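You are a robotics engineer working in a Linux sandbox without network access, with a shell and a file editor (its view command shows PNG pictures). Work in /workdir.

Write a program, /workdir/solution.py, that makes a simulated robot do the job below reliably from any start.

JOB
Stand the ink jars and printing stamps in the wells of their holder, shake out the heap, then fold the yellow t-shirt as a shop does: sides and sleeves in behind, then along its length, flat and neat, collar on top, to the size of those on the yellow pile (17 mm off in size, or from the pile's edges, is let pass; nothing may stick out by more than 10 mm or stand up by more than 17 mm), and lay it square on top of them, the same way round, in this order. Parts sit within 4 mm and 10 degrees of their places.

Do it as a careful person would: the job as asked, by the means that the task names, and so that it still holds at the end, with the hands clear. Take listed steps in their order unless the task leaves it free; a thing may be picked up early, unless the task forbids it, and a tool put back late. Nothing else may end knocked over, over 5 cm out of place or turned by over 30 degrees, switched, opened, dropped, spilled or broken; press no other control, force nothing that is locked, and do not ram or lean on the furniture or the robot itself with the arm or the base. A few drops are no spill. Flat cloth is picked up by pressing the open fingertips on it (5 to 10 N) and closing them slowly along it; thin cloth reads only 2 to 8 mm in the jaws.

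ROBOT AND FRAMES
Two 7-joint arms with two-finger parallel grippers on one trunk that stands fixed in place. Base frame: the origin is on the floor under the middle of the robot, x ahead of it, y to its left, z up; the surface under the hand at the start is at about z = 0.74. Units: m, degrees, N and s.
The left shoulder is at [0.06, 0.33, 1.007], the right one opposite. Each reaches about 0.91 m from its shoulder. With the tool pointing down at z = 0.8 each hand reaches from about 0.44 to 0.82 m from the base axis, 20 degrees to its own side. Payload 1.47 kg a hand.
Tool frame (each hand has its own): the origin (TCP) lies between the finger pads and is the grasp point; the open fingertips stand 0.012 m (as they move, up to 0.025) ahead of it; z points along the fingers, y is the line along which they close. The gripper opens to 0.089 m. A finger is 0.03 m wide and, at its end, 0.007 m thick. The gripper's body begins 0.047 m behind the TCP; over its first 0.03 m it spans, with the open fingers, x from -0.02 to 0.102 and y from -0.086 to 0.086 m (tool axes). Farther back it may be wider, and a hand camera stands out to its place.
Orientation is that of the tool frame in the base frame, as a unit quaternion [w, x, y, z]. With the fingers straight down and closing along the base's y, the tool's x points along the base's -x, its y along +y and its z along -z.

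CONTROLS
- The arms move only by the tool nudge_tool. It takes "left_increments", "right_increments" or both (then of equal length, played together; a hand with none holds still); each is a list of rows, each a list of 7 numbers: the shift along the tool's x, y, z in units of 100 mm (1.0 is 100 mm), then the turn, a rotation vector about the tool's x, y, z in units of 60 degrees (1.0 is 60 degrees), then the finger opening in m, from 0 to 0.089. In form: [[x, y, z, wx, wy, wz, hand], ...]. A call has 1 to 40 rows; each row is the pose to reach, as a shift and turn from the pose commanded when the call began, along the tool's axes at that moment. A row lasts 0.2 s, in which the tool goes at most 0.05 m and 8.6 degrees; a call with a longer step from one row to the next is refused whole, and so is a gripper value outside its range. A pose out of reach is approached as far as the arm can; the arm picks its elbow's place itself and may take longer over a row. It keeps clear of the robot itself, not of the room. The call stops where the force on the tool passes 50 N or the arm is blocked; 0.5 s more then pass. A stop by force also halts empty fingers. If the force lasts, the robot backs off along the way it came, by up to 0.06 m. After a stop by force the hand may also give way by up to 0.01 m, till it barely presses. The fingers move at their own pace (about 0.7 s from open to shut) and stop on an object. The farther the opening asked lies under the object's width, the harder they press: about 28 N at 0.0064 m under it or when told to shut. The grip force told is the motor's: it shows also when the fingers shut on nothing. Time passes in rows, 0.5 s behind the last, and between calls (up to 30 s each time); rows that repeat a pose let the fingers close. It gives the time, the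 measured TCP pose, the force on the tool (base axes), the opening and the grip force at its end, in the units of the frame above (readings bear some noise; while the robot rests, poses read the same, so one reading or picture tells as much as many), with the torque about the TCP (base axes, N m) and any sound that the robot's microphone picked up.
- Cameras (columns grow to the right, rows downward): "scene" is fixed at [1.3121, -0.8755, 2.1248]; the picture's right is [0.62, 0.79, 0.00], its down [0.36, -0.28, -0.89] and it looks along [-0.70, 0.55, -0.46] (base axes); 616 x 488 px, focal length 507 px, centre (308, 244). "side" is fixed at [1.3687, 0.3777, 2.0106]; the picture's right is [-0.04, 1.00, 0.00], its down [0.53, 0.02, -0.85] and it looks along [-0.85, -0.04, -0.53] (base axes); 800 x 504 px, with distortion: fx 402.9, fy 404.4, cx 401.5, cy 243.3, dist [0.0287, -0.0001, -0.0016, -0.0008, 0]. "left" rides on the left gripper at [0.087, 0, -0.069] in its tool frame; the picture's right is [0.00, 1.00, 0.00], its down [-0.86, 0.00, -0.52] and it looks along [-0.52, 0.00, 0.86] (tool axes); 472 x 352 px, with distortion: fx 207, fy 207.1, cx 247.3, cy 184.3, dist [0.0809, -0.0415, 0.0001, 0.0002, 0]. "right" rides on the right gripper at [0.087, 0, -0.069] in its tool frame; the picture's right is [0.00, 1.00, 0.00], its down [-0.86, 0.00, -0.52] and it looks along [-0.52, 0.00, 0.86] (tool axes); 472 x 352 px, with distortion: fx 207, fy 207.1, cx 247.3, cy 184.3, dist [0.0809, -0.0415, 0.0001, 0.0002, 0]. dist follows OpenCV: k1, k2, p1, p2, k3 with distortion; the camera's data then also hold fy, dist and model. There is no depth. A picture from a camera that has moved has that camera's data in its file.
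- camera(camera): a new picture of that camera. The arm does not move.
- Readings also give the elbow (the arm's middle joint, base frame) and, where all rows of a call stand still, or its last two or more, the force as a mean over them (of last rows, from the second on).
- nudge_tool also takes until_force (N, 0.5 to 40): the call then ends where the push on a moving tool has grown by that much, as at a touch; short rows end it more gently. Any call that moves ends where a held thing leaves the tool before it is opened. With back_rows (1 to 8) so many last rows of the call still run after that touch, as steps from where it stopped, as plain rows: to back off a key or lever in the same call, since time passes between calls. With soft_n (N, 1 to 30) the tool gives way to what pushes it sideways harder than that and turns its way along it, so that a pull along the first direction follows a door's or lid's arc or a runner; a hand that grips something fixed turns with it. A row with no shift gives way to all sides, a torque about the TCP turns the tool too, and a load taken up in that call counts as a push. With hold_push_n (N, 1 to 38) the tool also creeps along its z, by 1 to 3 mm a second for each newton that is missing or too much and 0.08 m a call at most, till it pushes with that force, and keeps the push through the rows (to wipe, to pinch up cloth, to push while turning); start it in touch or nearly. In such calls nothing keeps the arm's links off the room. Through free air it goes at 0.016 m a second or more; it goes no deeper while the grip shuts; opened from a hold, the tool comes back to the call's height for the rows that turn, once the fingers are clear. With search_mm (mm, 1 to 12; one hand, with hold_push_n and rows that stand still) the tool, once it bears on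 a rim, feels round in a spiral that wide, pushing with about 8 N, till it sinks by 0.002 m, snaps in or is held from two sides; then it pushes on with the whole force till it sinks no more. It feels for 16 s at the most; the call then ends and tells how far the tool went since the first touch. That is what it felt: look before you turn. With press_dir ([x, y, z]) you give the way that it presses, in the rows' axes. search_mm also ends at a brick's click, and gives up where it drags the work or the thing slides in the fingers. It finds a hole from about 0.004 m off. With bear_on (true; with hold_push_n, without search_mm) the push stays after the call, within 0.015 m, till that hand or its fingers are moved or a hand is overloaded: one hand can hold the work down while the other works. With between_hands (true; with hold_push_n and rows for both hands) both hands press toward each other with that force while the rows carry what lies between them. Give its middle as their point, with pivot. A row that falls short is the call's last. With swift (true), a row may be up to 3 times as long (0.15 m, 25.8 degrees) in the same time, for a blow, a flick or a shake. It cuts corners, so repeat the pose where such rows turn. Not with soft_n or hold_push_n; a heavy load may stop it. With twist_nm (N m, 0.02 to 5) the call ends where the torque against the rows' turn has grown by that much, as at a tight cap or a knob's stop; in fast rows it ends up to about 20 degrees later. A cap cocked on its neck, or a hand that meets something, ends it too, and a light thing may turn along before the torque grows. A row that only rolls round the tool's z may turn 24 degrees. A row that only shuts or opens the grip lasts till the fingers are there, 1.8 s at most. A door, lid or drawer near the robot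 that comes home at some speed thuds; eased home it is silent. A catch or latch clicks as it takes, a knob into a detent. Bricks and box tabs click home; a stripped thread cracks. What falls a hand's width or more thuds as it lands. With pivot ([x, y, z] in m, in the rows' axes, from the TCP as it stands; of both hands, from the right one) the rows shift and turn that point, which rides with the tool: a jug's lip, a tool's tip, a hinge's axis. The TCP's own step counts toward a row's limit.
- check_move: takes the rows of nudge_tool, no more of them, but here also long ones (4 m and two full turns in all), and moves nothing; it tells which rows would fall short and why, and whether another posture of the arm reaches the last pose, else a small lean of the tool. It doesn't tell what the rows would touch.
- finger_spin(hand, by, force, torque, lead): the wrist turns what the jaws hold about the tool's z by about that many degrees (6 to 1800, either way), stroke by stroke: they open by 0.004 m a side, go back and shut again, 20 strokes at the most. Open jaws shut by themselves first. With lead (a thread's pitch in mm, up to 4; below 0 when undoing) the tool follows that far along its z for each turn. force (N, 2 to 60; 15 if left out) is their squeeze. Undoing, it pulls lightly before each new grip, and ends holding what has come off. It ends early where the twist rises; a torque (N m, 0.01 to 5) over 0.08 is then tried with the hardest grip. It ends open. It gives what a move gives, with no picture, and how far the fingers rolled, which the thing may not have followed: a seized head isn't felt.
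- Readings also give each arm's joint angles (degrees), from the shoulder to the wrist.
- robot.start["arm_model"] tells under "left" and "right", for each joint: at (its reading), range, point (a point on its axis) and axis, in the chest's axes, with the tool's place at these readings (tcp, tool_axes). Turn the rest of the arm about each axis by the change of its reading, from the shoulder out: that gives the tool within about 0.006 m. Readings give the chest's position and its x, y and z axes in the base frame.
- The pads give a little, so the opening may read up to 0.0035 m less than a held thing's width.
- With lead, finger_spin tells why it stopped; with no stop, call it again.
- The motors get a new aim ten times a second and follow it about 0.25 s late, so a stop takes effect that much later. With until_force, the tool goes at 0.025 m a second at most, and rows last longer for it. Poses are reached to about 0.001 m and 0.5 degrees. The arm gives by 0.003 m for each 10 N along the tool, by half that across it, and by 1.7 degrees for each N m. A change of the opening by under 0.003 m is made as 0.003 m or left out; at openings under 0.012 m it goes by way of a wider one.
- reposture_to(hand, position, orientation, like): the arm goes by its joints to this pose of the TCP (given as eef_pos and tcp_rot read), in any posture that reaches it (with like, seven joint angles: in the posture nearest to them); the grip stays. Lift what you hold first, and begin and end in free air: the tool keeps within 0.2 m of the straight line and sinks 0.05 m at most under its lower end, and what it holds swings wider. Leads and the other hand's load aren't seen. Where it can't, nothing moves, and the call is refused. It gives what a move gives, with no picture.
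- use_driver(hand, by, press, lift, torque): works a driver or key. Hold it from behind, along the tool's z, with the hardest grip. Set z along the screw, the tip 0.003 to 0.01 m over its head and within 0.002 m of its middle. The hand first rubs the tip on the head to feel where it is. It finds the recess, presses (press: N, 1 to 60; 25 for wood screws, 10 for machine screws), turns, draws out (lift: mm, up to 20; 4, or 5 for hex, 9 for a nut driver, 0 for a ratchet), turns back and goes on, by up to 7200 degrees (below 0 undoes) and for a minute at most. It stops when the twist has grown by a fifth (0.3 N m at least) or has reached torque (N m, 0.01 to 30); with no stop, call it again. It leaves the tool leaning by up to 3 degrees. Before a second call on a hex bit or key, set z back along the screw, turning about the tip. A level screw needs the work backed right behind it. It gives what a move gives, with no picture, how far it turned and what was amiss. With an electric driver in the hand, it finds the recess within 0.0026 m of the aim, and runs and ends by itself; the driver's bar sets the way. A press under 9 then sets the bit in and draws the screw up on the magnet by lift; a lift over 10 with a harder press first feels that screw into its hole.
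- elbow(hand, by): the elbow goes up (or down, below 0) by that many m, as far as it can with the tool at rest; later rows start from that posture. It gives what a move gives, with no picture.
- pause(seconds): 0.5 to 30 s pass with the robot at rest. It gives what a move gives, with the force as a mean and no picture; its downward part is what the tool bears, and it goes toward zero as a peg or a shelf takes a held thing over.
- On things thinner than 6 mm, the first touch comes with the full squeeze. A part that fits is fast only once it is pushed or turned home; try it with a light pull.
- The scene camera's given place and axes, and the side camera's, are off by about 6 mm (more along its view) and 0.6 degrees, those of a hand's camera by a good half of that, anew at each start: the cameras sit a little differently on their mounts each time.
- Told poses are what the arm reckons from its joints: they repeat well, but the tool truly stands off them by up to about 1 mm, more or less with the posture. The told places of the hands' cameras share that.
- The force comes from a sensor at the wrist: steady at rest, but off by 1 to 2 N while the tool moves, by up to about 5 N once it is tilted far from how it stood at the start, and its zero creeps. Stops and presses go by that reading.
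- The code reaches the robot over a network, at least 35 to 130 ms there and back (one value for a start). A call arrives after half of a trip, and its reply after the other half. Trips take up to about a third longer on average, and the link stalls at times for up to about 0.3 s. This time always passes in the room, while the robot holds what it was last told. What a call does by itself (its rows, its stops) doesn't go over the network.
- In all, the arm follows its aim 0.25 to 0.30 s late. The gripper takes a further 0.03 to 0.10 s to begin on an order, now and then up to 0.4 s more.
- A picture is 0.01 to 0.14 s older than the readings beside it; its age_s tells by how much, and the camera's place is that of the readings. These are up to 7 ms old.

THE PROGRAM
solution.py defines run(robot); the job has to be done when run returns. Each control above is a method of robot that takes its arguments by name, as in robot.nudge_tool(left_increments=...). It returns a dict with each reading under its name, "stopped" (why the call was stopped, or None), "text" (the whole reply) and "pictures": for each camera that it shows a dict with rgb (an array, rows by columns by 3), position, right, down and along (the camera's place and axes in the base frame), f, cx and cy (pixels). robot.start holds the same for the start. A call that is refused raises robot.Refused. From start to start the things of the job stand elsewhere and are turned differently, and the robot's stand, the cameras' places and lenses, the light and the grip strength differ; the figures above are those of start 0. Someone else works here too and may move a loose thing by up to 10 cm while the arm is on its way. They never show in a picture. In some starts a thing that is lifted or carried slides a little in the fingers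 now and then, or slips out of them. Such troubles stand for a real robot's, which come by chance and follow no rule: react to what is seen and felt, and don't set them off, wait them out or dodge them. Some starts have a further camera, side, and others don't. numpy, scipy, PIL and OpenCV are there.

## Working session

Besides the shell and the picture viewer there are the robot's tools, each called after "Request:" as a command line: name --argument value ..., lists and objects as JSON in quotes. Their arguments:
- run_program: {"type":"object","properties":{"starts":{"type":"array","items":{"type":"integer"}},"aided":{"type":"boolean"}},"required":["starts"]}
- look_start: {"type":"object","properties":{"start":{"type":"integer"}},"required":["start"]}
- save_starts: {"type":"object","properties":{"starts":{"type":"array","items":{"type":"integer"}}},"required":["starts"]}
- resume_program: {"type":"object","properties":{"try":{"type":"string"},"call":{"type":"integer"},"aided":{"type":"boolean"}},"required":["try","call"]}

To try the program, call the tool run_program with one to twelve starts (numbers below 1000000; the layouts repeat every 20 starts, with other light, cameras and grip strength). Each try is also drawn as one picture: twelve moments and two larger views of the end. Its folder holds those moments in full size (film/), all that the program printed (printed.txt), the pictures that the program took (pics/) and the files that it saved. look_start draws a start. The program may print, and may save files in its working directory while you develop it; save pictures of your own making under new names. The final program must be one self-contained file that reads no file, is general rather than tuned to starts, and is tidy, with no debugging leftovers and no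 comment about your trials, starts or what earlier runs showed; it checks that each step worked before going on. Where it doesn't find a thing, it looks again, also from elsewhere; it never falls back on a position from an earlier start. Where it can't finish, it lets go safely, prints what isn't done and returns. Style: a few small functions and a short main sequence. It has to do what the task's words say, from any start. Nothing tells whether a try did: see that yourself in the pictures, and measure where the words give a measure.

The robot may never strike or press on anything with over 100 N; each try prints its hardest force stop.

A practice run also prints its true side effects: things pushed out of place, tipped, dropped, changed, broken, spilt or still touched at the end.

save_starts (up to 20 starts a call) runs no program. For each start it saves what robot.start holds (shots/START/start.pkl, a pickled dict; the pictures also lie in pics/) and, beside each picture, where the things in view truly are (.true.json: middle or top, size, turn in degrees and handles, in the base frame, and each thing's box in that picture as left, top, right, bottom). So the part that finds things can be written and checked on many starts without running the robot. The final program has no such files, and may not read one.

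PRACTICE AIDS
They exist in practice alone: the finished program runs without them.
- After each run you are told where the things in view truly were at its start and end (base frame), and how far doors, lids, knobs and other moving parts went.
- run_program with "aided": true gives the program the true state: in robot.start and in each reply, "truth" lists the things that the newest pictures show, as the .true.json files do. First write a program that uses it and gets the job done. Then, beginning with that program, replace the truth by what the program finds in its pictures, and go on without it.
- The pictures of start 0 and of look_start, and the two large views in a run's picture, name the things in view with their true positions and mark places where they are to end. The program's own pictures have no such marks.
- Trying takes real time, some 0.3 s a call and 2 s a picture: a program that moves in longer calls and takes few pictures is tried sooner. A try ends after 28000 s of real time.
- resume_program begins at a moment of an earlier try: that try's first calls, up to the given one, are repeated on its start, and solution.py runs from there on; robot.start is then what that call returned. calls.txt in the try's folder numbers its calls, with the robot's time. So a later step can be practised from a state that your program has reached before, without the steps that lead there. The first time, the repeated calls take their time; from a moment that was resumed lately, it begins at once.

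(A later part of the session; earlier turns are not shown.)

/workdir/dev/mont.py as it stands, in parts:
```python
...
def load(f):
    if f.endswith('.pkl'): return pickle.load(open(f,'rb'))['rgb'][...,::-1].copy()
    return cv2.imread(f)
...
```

View /workdir/v/m.png

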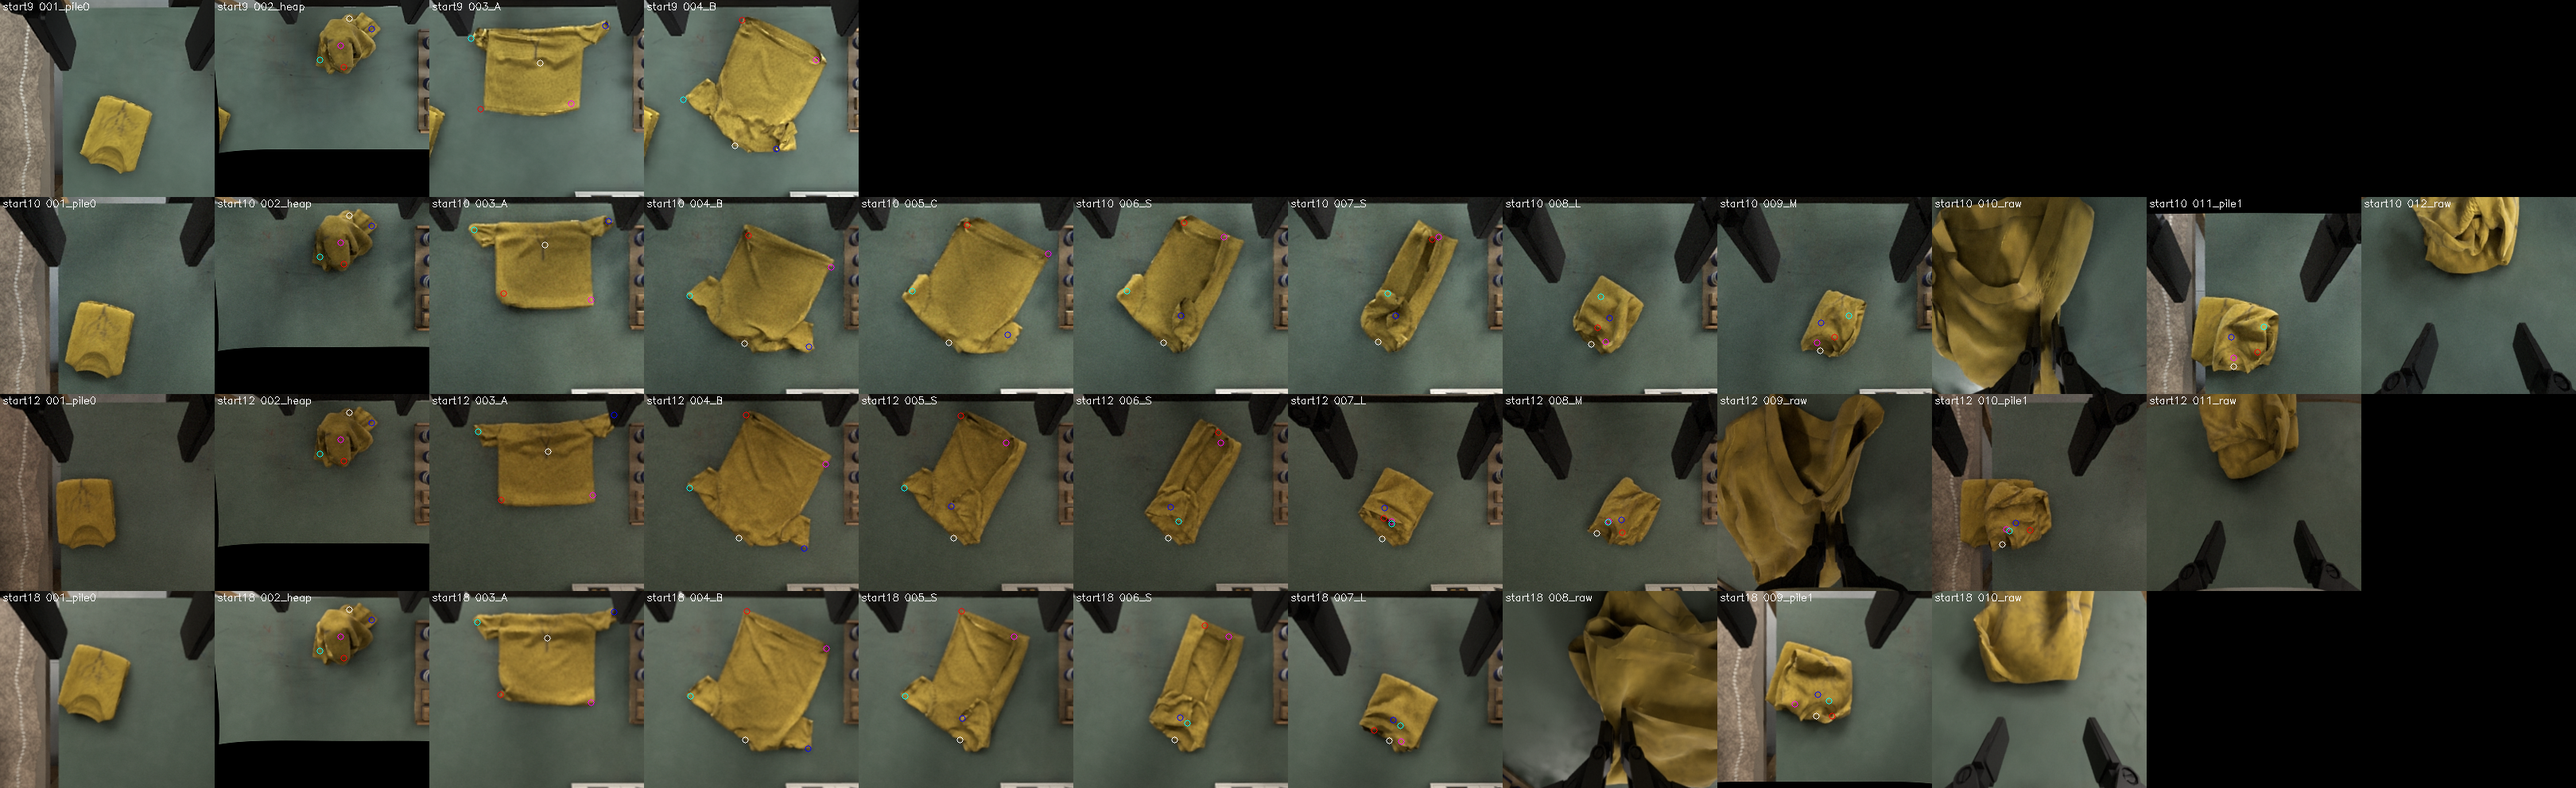

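View /workdir/start0/pics/000_side.png

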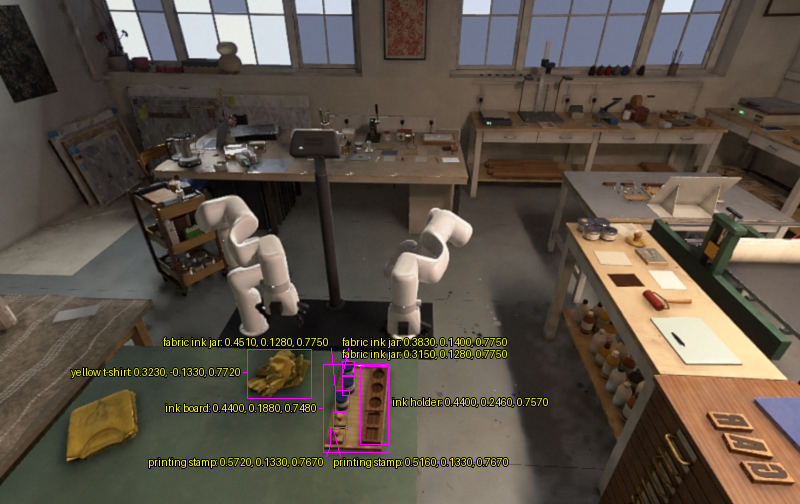

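```bash
cd /workdir; sed -e 's/ q\[[^]]*\]//g' runs/007_start12/log.txt | cut -c1-200 | sed -n 1,60p; grep -n "def pinch" -A28 dev/e2.py
```

```text
  [1 4s t=5.8 ] L[0.38,0.26,1.032] g0.089 F[0.2,0.1,-0.1] R[0.495,-0.62,1.116] g0.089 F[0.0,0.1,0.0]
SNAP 1 pile0 call 2 0.851
  [3 3s t=9.4 ] L[0.38,0.26,1.032] g0.089 F[-0.1,0.2,0.0] R[0.324,-0.139,1.074] g0.089 F[0.1,0.0,0.3]
SNAP 2 heap call 4 0.851
  [5 9s t=13.3 ] L[0.264,-0.048,0.795] g0.0416 F[0.1,-0.2,0.0] R[0.382,-0.241,0.794] g0.0419 F[-0.1,-0.1,0.1]
  [6 17s t=15.6 stopped in row 9 (right hand): the force on the tool changed by as muc] L[0.262,-0.047,0.769] g0.0416 F[0.0,-0.4,0.4] R[0.382,-0.24,0.77] g0.0419 F[-0.3,-0.3,2.6]
  [7 9s t=16.7 stopped in row 3 (left hand): the force on the tool changed by as much] L[0.262,-0.048,0.768] g0.0416 F[0.2,0.2,1.8]
  [8 24s t=19.1 ] L[0.264,-0.065,0.768] g0.0019 F[-0.1,-0.2,2.5] R[0.373,-0.225,0.77] g0.0016 F[0.0,0.0,3.4]
  [9 40s t=23.1 ] L[0.419,-0.101,1.135] g0.0019 F[-0.1,0.1,-0.4] R[0.421,-0.3,1.135] g0.0016 F[0.4,0.0,-0.1]
  [10 46s t=30.2 stopped in row 33 (left hand): the force on the tool changed by as muc] L[0.419,0.05,1.135] g0.0019 F[-0.1,-1.0,-0.3] R[0.421,-0.448,1.135] g0.0016 F[0.1,0.6,-0.2]
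taut 0.492
  [11 16s t=32.5 ] L[0.42,0.045,1.106] g0.0019 F[0.0,-0.7,-0.2] R[0.42,-0.446,1.106] g0.0016 F[0.2,0.5,-0.3]
  [12 35s t=38.1 ] L[0.279,0.045,0.772] g0.0019 F[0.3,-0.2,1.9] R[0.281,-0.443,0.772] g0.0016 F[0.4,0.2,0.3]
  [13 13s t=40.1 ] L[0.244,0.044,0.822] g0.0294 F[0.1,-0.1,0.1] R[0.247,-0.444,0.824] g0.0294 F[0.2,-0.2,-0.2]
  [14 7s t=44.6 ] L[0.38,0.26,1.045] g0.0294 F[-0.2,0.0,0.0] R[0.416,-0.21,1.246] g0.089 F[0.1,-0.1,0.4]
SNAP 3 A call 15 0.766
A misfit 0.0010 course -179 width 0.320 print 0.076
  [16 6s t=48.7 ] L[0.533,-0.049,0.779] g0.0326 F[-0.1,-0.1,0.0] R[0.538,-0.326,0.778] g0.0336 F[0.2,-0.1,0.3]
  [17 13s t=50.3 stopped in row 5 (right hand): the force on the tool changed by as muc] L[0.533,-0.049,0.769] g0.0326 F[-0.1,0.1,1.6] R[0.539,-0.327,0.77] g0.0336 F[0.1,-0.1,2.1]
  [18 11s t=51.7 stopped in row 3 (left hand): the force on the tool changed by as much] L[0.533,-0.049,0.769] g0.0326 F[-0.2,0.0,2.0]
  [19 54s t=58.6 ] L[0.519,-0.048,0.769] g0.0051 F[0.9,0.0,3.1] R[0.526,-0.328,0.77] g0.0058 F[0.8,0.1,2.9]
  [20 30s t=61.8 ] L[0.544,-0.064,1.235] g0.0035 F[-0.2,0.0,-0.2] R[0.431,-0.311,1.234] g0.0048 F[-0.1,0.1,0.0]
  [21 23s t=63.8 stopped in row 7 (left hand): the force on the tool changed by as much] L[0.554,-0.048,1.235] g0.0035 F[-3.8,-1.3,-1.3] R[0.422,-0.328,1.234] g0.0032 F[1.3,2.3,-0.1]
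taut 0.302
  [22 26s t=66.5 ] L[0.553,-0.05,1.208] g0.0032 F[-1.2,-1.9,0.5] R[0.424,-0.325,1.206] g0.0035 F[0.5,1.8,-0.2]
  [23 52s t=72.6 ] L[0.39,0.031,0.773] g0.0029 F[0.0,-2.0,2.3] R[0.258,-0.236,0.774] g0.0035 F[1.4,0.5,3.6]
  [24 9s t=74.4 ] L[0.358,0.048,0.821] g0.0294 F[-0.2,0.2,-0.2] R[0.226,-0.22,0.824] g0.0301 F[-0.1,-0.1,-0.1]
  [25 2s t=77.5 ] L[0.381,0.26,1.045] g0.0294 F[0.2,-0.2,-0.2] R[0.416,-0.21,1.247] g0.089 F[0.2,0.2,0.0]
SNAP 4 B call 26 0.769
B misfit 0.0012 course -29 width 0.312 print 0.029
side 1 [[0.129, 0.022], [0.195, 0.273]]
  [27 5s t=81.3 ] L[0.39,0.034,0.776] g0.0387 F[0.3,0.0,0.2] R[0.641,-0.033,0.778] g0.0381 F[0.2,0.1,-0.1]
  [28 7s t=82.9 stopped in row 5 (left hand): the force on the tool changed by as much] L[0.391,0.032,0.768] g0.0387 F[0.5,-0.1,1.7] R[0.641,-0.033,0.767] g0.0384 F[0.1,0.1,0.8]
  [29 6s t=84.0 stopped in row 3 (right hand): the force on the tool changed by as muc] R[0.641,-0.033,0.767] g0.0384 F[0.1,0.0,1.2]
  [30 46s t=91.0 ] L[0.383,0.018,0.769] g0.0061 F[0.2,0.6,3.0] R[0.634,-0.048,0.767] g0.0032 F[-0.6,0.3,3.3]
  [31 20s t=94.2 ] L[0.344,-0.05,0.778] g0.0035 F[0.4,0.6,3.0] R[0.53,-0.23,0.776] g0.0032 F[-0.2,0.5,0.2]
  [32 10s t=96.0 ] L[0.325,-0.083,0.826] g0.0304 F[0.1,-0.1,-0.2] R[0.512,-0.265,0.826] g0.0301 F[0.2,-0.2,0.1]
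  [33 4s t=99.0 ] L[0.378,0.26,1.044] g0.0304 F[0.1,-0.2,-0.2] R[0.425,-0.189,1.187] g0.089 F[0.3,-0.2,0.2]
SNAP 5 S call 34 0.771
side -1 [[0.134, 0.022], [0.186, 0.283]]
  [35 5s t=103.0 ] L[0.249,-0.228,0.776] g0.0365 F[0.1,-0.2,-0.2] R[0.445,-0.399,0.777] g0.0381 F[0.0,0.2,0.0]
  [36 9s t=104.6 stopped in row 5 (left hand): the force on the tool changed by as much] L[0.248,-0.228,0.768] g0.0365 F[0.2,-0.4,1.5] R[0.447,-0.4,0.767] g0.0381 F[-0.1,-0.4,1.2]
  [37 6s t=105.6 stopped in row 2 (right hand): the force on the tool changed by as muc] R[0.447,-0.4,0.767] g0.0381 F[-0.5,-0.5,1.7]
  [38 14s t=108.0 ] L[0.252,-0.214,0.768] g0.0032 F[-0.1,-0.6,2.7] R[0.454,-0.385,0.767] g0.0032 F[0.4,-0.3,2.9]
  [39 19s t=111.4 ] L[0.295,-0.138,0.78] g0.0032 F[0.0,-0.4,1.0] R[0.547,-0.22,0.778] g0.0032 F[-0.2,-0.3,0.6]
  [40 9s t=113.2 ] L[0.314,-0.104,0.829] g0.0301 F[0.2,-0.3,-0.4] R[0.566,-0.186,0.829] g0.0294 F[0.1,-0.1,-0.2]
  [41 3s t=116.2 ] L[0.378,0.261,1.045] g0.0301 F[0.4,0.0,-0.1] R[0.426,-0.191,1.187] g0.089 F[0.1,0.5,0.3]
SNAP 6 S call 42 0.772
strip [-0.088  0.087 -0.006  0.393]
  [43 8s t=119.9 ] L[0.338,-0.024,0.786] g0.0451 F[-0.1,0.2,-0.2] R[0.267,-0.15,0.786] g0.0442 F[0.0,0.0,0.1]
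  [44 13s t=121.8 stopped in row 7 (left hand): the force on the tool changed by as much] L[0.338,-0.024,0.771] g0.0451 F[-0.5,0.6,2.4] R[0.269,-0.149,0.77] g0.0442 F[-0.1,0.2,1.8]
  [45 8s t=123.0 stopped in row 3 (right hand): the force on the tool changed by as muc] R[0.269,-0.15,0.77] g0.0445 F[-0.4,0.0,3.9]
  [46 63s t=130.0 ] L[0.354,-0.032,0.772] g0.0045 F[-0.7,0.6,2.7] R[0.284,-0.16,0.77] g0.0038 F[-1.4,0.9,6.5]
  [47 39s t=135.2 ] L[0.606,-0.171,0.792] g0.0045 F[-0.4,0.2,0.6] R[0.536,-0.303,0.793] g0.0038 F[-0.2,0.5,0.6]
  [48 13s t=138.0 ] L[0.642,-0.189,0.847] g0.0304 F[-0.1,0.3,0.1] R[0.575,-0.325,0.843] g0.0304 F[-0.1,0.0,0.0]
  [49 4s t=141.6 ] L[0.38,0.26,1.043] g0.0304 F[0.3,-0.2,0.1] R[0.545,-0.179,1.096] g0.089 F[0.1,0.1,-0.1]
SNAP 7 L call 50 0.788
packet [0.178 0.218]
  [51 6s t=145.7 ] L[0.438,-0.246,0.796] g0.0493 F[0.0,-0.2,0.1] R[0.565,-0.318,0.799] g0.0493 F[-0.1,-0.2,-0.4]
  [52 15s t=148.2 stopped in row 10 (left hand): the force on the tool changed by as muc] L[0.438,-0.248,0.774] g0.0493 F[0.2,-0.5,2.0] R[0.565,-0.319,0.772] g0.0496 F[0.2,-0.1,1.3]
```

```bash
cd /workdir; PAT='shot_00[3-7]*' X='(0.2,0.8)' Y='(-0.52,0.08)' python dev/omont.py v/m.png 1.3 runs/006_start3 runs/007_start12 runs/007_start18
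```

```text
(no output)
```

View /workdir/v/m.png

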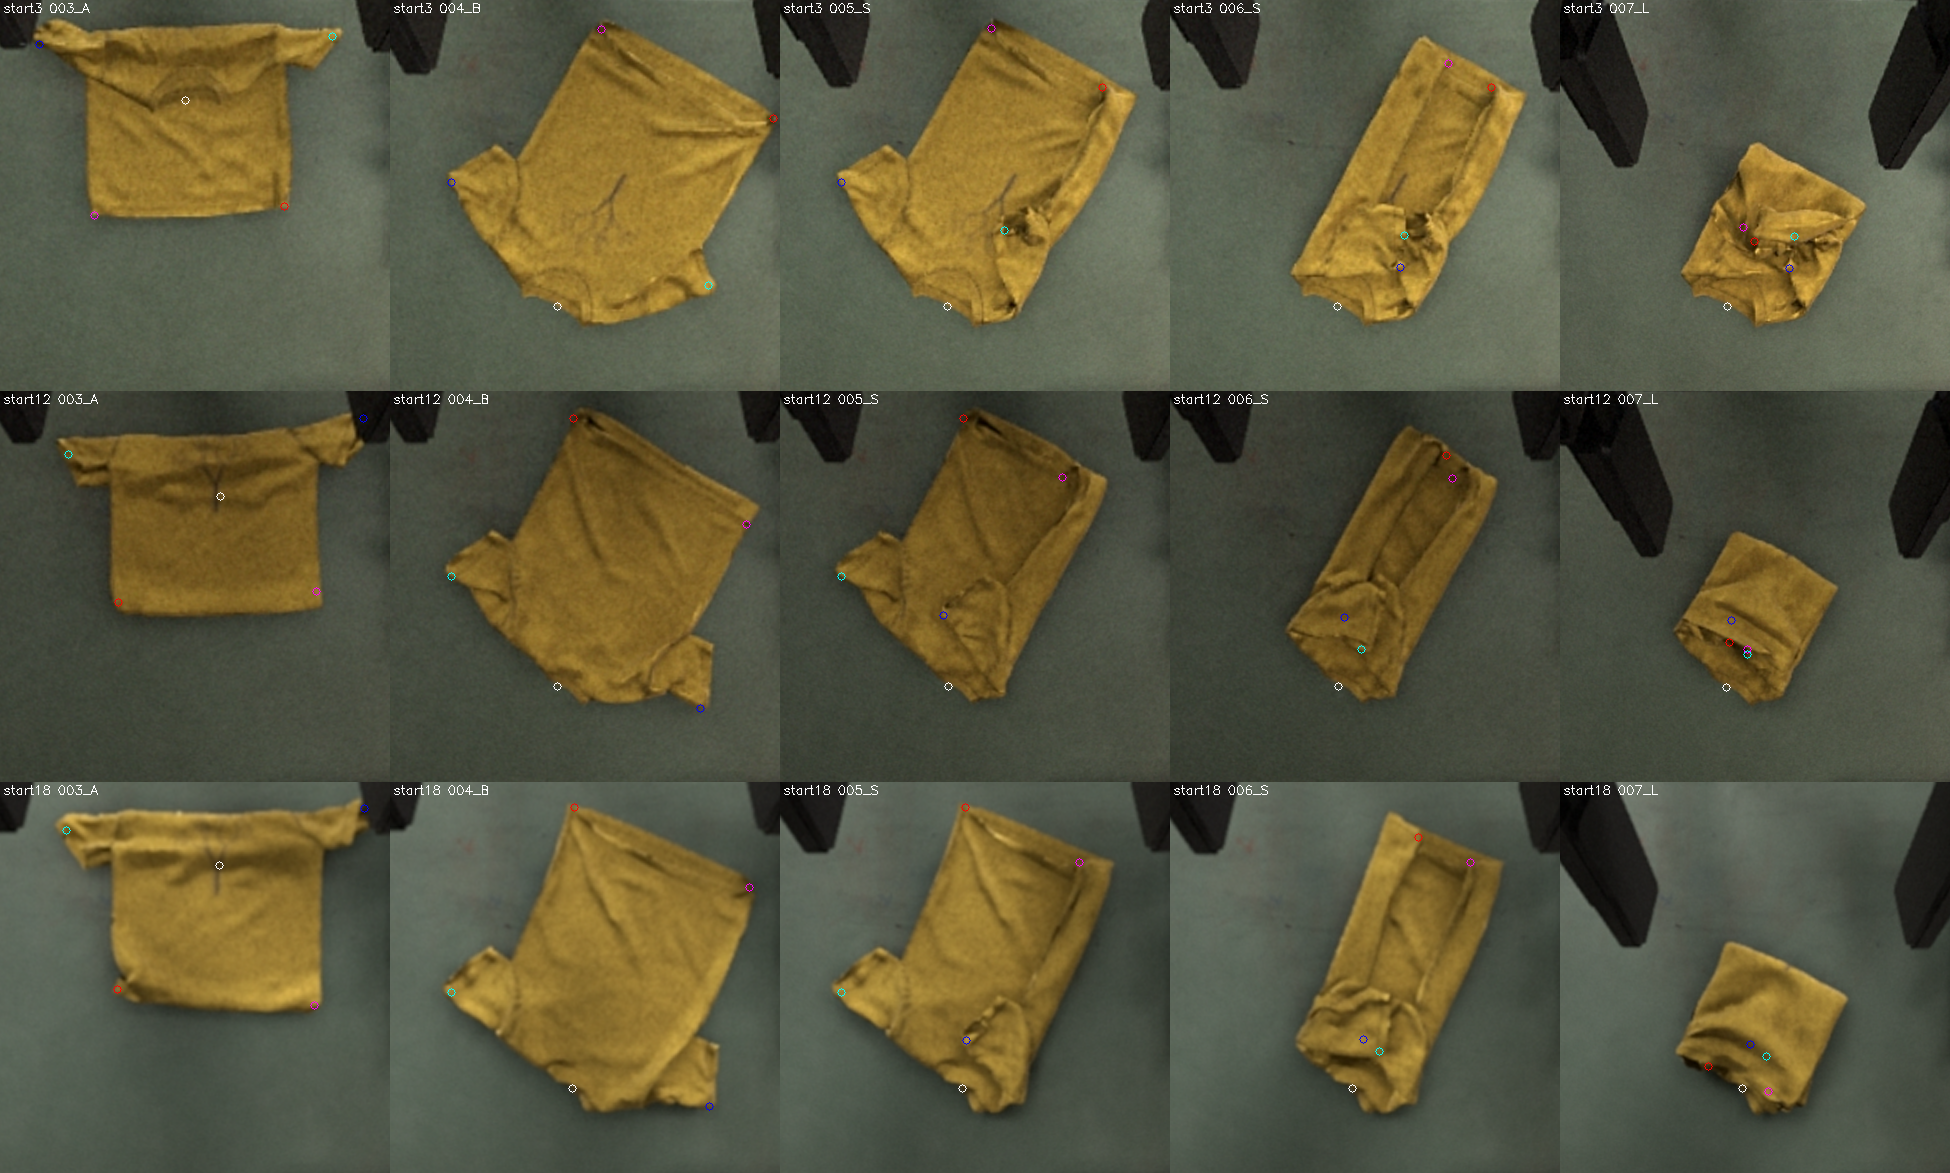

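```bash
cd /workdir; grep -n "^def " dev/e2.py; sed -n '/^def grab/,/^def [a-z]/p;/^def take/,/^def [a-z]/p;/^def press/,/^def [a-z]/p' dev/e2.py | head -60; sed -e 's/ q\[[^]]*\]//g' runs/006_start3/log.txt | cut -c1-190 | sed -n 5,30p; python - <<'E'
import json,glob,numpy as np
for n in range(20):
    for f in sorted(glob.glob(f'shots/{n}/pics/*.true.json')):
        d=json.load(open(f)); d=d if isinstance(d,list) else d.get('things',d)
        p=[x for x in d if x['name'].startswith('folded') and x['centre'][2]>0.76]
        if p:
            x=p[0]; a=np.radians(x['yaw']); c=np.array(x['centre'][:2]); e=np.array([[np.cos(a),np.sin(a)],[-np.sin(a),np.cos(a)]])
            K=np.array([c+i*.0945*e[0]+j*.1145*e[1] for i in(1,-1) for j in (1,-1)])
            print(n,c,x['yaw'],'top corner',K[K[:,1].argmax()].round(3),'low',K[K[:,1].argmin()].round(3)); break
print(sorted({x['name'] for f in glob.glob('shots/0/pics/*.true.json') for x in (lambda d: d if isinstance(d,list) else d.get('things',d))(json.load(open(f)))}))
E
```

```text
1:def pair_spots(pl, pr, tilt=12):
12:def both(c, head, w, z, lean=None, **kw):
23:def lay2(b, w, hang, near, head, stretch=False):
37:def frame(b):
44:def fold_over(b, moves, d, thick=0.004, land=0.012, width=0.035, tilt=0, roll=0):
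62:def run(robot):
68:def body(b, n):
[5 nudge 5s t=12.1 ] L[0.255,-0.042,0.784] g0.0405 F[0.1,0.0,0.2] R[0.375,-0.24,0.784] g0.0401 F[0.0,0.1,0.3]
[6 nudge 20s t=14.0 row 7 (left hand): the force on the tool changed by as much as w] L[0.257,-0.042,0.768] g0.0405 F[-0.9,0.8,1.9] R[0.377,-0.24,0.768] g0.0401 F[-0.1,-0.2,0.3]
[7 nudge 13s t=15.0 row 2 (right hand): the force on the tool changed by as much as ] R[0.377,-0.24,0.768] g0.0401 F[0.3,-0.1,0.4]
[8 nudge 13s t=16.1 row 2 (right hand): the force on the tool changed by as much as ] R[0.377,-0.24,0.768] g0.0401 F[-0.1,-0.1,0.2]
[9 nudge 88s t=23.0 ] L[0.256,-0.043,0.768] g0.0029 F[-2.4,0.5,8.4] R[0.377,-0.24,0.768] g0.004 F[-0.4,-0.3,8.0]
[10 nudge 35s t=25.9 ] L[0.436,-0.051,1.132] g0.0029 F[0.0,0.0,-0.7] R[0.436,-0.352,1.132] g0.0036 F[0.0,0.1,-0.2]
[11 nudge 48s t=31.5 row 25 (right hand): the force on the tool changed by as much as] L[0.435,0.057,1.134] g0.0029 F[0.0,-2.9,-0.3] R[0.436,-0.458,1.134] g0.004 F[0.1,2.7,-0.4]
stretched to 0.5078882134037135
[12 nudge 21s t=33.3 ] L[0.436,0.055,1.144] g0.0029 F[0.4,-2.1,-1.1] R[0.436,-0.454,1.143] g0.004 F[0.8,1.5,-1.5]
[13 nudge 42s t=38.3 ] L[0.249,0.054,0.866] g0.0395 F[-0.1,-0.2,0.2] R[0.249,-0.455,0.868] g0.0401 F[0.2,-0.1,0.1]
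[14 nudge 5s t=41.5 ] L[0.36,0.281,1.049] g0.0887 F[0.0,0.0,0.1] R[0.421,-0.222,1.271] g0.0887 F[0.0,0.1,-0.3]
   truth A [[0.517, -0.082, 0.746], [0.532, -0.374, 0.742], [0.268, -0.459, 0.75], [0.256, -0.009, 0.742]] [0.354, -0.235, 0.746] 0.67 0.773
[16 nudge 7s t=46.0 ] L[0.504,-0.087,0.782] g0.0355 F[0.0,0.2,0.0] R[0.517,-0.368,0.782] g0.0352 F[0.1,-0.1,0.4]
[17 nudge 10s t=47.7 row 6 (right hand): the force on the tool changed by as much as ] L[0.505,-0.086,0.769] g0.0355 F[0.0,0.0,1.5] R[0.518,-0.37,0.769] g0.0352 F[-0.1,-0.4,1.1]
[18 nudge 6s t=48.7 row 2 (right hand): the force on the tool changed by as much as ] R[0.519,-0.369,0.769] g0.0352 F[-0.1,-0.2,0.9]
[19 nudge 6s t=49.8 row 3 (right hand): the force on the tool changed by as much as ] R[0.519,-0.369,0.769] g0.0352 F[-0.4,0.1,1.1]
[20 nudge 48s t=57.6 ] L[0.505,-0.087,0.77] g0.0076 F[-0.9,0.0,3.3] R[0.519,-0.37,0.769] g0.0036 F[-1.0,0.1,3.8]
[21 nudge 23s t=60.6 ] L[0.563,-0.051,1.235] g0.0032 F[0.3,-0.5,-1.3] R[0.447,-0.298,1.232] g0.0036 F[0.3,-0.2,-1.2]
[22 nudge 16s t=63.4 ] L[0.562,-0.049,1.249] g0.0032 F[0.1,-0.1,-0.6] R[0.446,-0.294,1.246] g0.0036 F[-0.1,0.1,-0.5]
[23 nudge 44s t=70.3 ] L[0.368,0.053,0.863] g0.0401 F[0.1,0.0,0.2] R[0.238,-0.184,0.865] g0.0395 F[0.0,0.0,-0.4]
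[24 nudge 4s t=73.5 ] L[0.36,0.281,1.05] g0.0887 F[0.0,0.2,0.4] R[0.46,-0.199,1.27] g0.0883 F[0.1,-0.4,-0.4]
   truth B [[0.383, 0.07, 0.759], [0.246, -0.195, 0.76], [0.481, -0.425, 0.748], [0.639, -0.03, 0.746]] [0.672, -0.263, 0.742] 0.94 0.766
side 1 0.15367882680699804 0.19287555153580993 0.2740467856691955
[26 nudge 5s t=77.2 ] L[0.397,0.055,0.779] g0.0348 F[0.3,0.0,0.4] R[0.639,-0.037,0.781] g0.0352 F[-0.1,0.2,-0.6]
[27 nudge 11s t=78.9 row 6 (left hand): the force on the tool changed by as much as w] L[0.399,0.055,0.769] g0.0348 F[0.5,-0.1,1.8] R[0.64,-0.037,0.769] g0.0352 F[0.4,0.2,1.1]
[28 nudge 15s t=80.6 ] L[0.392,0.044,0.768] g0.0036 F[0.9,1.0,4.7] R[0.634,-0.049,0.769] g0.004 F[0.7,0.6,3.2]
['fabric ink jar', 'ink board', 'ink holder', 'printing stamp', 'yellow t-shirt']
```

```bash
cd /workdir; grep -n "def pinch" -A30 dev/base.py; python - <<'E'
import pickle,glob,numpy as np
seen={}
for f in glob.glob('runs/00[67]*/shot_001_pile0.pkl'):
    n=int(f.split('start')[1].split('/')[0]); p=pickle.load(open(f,'rb'))
    al=p.get('all')
    if not al: continue
    if n==2: print([(x['name'],x['centre']) for x in al])
    for x in al:
        if x['name'].startswith('folded') and x['centre'][2]>0.76: seen[n]=x
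for n,x in sorted(seen.items()):
    a=np.radians(x['yaw']); c=np.array(x['centre'][:2]); e=np.array([[np.cos(a),np.sin(a)],[-np.sin(a),np.cos(a)]])
    K=np.array([c+i*.0945*e[0]+j*.1145*e[1] for i in(1,-1) for j in (1,-1)])
    print(n,c,x['yaw'],'top corner',K[K[:,1].argmax()].round(3),'low',K[K[:,1].argmin()].round(3))
print(x)
E
sed -n 17,21p runs/007_start12/calls.txt | cut -c1-400
```

```text
162:def pinch(b, spots, width=0.035, thick=0.004, hover=0.06):
163-    """spots: hand -> dict(xy, yaw, lean, shift); shift is how far the jaws' middle moves as they shut."""
164-    G = lambda h, z, k=0, g=width: tip_pose(spots[h]["xy"] + k * np.asarray(spots[h].get("shift", (0, 0))), z, spots[h]["yaw"], spots[h]["lean"], g)
165-    b.go({h: G(h, TABLE + hover + 0.06) for h in spots}, {h: G(h, TABLE + thick + 0.012) for h in spots})
166-    zero = {h: b.last[h + "_ft_force"][2] for h in spots}
167-    todo = list(spots)
168-    for _ in range(3):
169-        b.go({h: G(h, TABLE - 0.008) for h in todo}, step=0.004, until_force=4)
170-        todo = [h for h in todo if b.last[h + "_ft_force"][2] - zero[h] < 1.3]
171-        if not todo: break
172-    P = {h: b.pos(h) - [0, 0, np.clip((6.5 - b.last[h + "_ft_force"][2] + zero[h]) * 0.0003, 0, 0.002)] for h in spots}
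173-    def leg(k, g): return {h: dict(p=P[h] + k * at(spots[h].get("shift", (0, 0)), 0), lean=spots[h]["lean"], grip=g) for h in spots}
174-    b.go(leg(0, width), leg(0.35, 0.008 + (width - 0.008) * 0.67), leg(0.7, 0.008 + (width - 0.008) * 0.33), leg(1, 0.0), leg(1, 0.0))
[('fabric ink jar', [0.315, 0.128, 0.775]), ('fabric ink jar', [0.383, 0.14, 0.775]), ('fabric ink jar', [0.451, 0.128, 0.775]), ('printing stamp', [0.516, 0.133, 0.767]), ('printing stamp', [0.572, 0.133, 0.767]), ('yellow t-shirt', [0.317, -0.151, 0.772]), ('ink holder', [0.44, 0.246, 0.757]), ('ink board', [0.44, 0.188, 0.748]), ('folded yellow t-shirt', [0.583, -0.708, 0.771]), ('folded yellow t-shirt', [0.581, -0.709, 0.75])]
0 [ 0.56  -0.659] -56.0 top corner [ 0.602 -0.517] low [ 0.518 -0.801]
2 [ 0.583 -0.708] -100.0 top corner [ 0.487 -0.595] low [ 0.679 -0.821]
4 [ 0.596 -0.623] -118.0 top corner [ 0.539 -0.486] low [ 0.653 -0.76 ]
7 [ 0.451 -0.678] -106.0 top corner [ 0.367 -0.556] low [ 0.535 -0.8  ]
8 [ 0.659 -0.695] -69.0 top corner [ 0.732 -0.566] low [ 0.586 -0.824]
9 [ 0.621 -0.659] -109.0 top corner [ 0.544 -0.532] low [ 0.698 -0.786]
10 [ 0.645 -0.7  ] -103.0 top corner [ 0.555 -0.582] low [ 0.735 -0.818]
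12 [ 0.572 -0.75 ] -87.0 top corner [ 0.681 -0.65 ] low [ 0.463 -0.85 ]
14 [ 0.476 -0.648] -86.0 top corner [ 0.584 -0.546] low [ 0.368 -0.75 ]
15 [ 0.659 -0.64 ] -100.0 top corner [ 0.563 -0.527] low [ 0.755 -0.753]
18 [ 0.486 -0.72 ] -108.0 top corner [ 0.406 -0.595] low [ 0.566 -0.845]
19 [ 0.544 -0.655] -96.0 top corner [ 0.44  -0.549] low [ 0.648 -0.761]
{'name': 'folded yellow t-shirt', 'centre': [0.544, -0.655, 0.771], 'size': [0.189, 0.229, 0.021], 'yaw': -96.0, 'tilt': 0, 'foot_top_z': [0.761, 0.782]}
17 50.3 s nudge_tool
18 51.7 s nudge_tool
19 58.6 s nudge_tool
20 61.8 s nudge_tool
21 63.8 s nudge_tool
```

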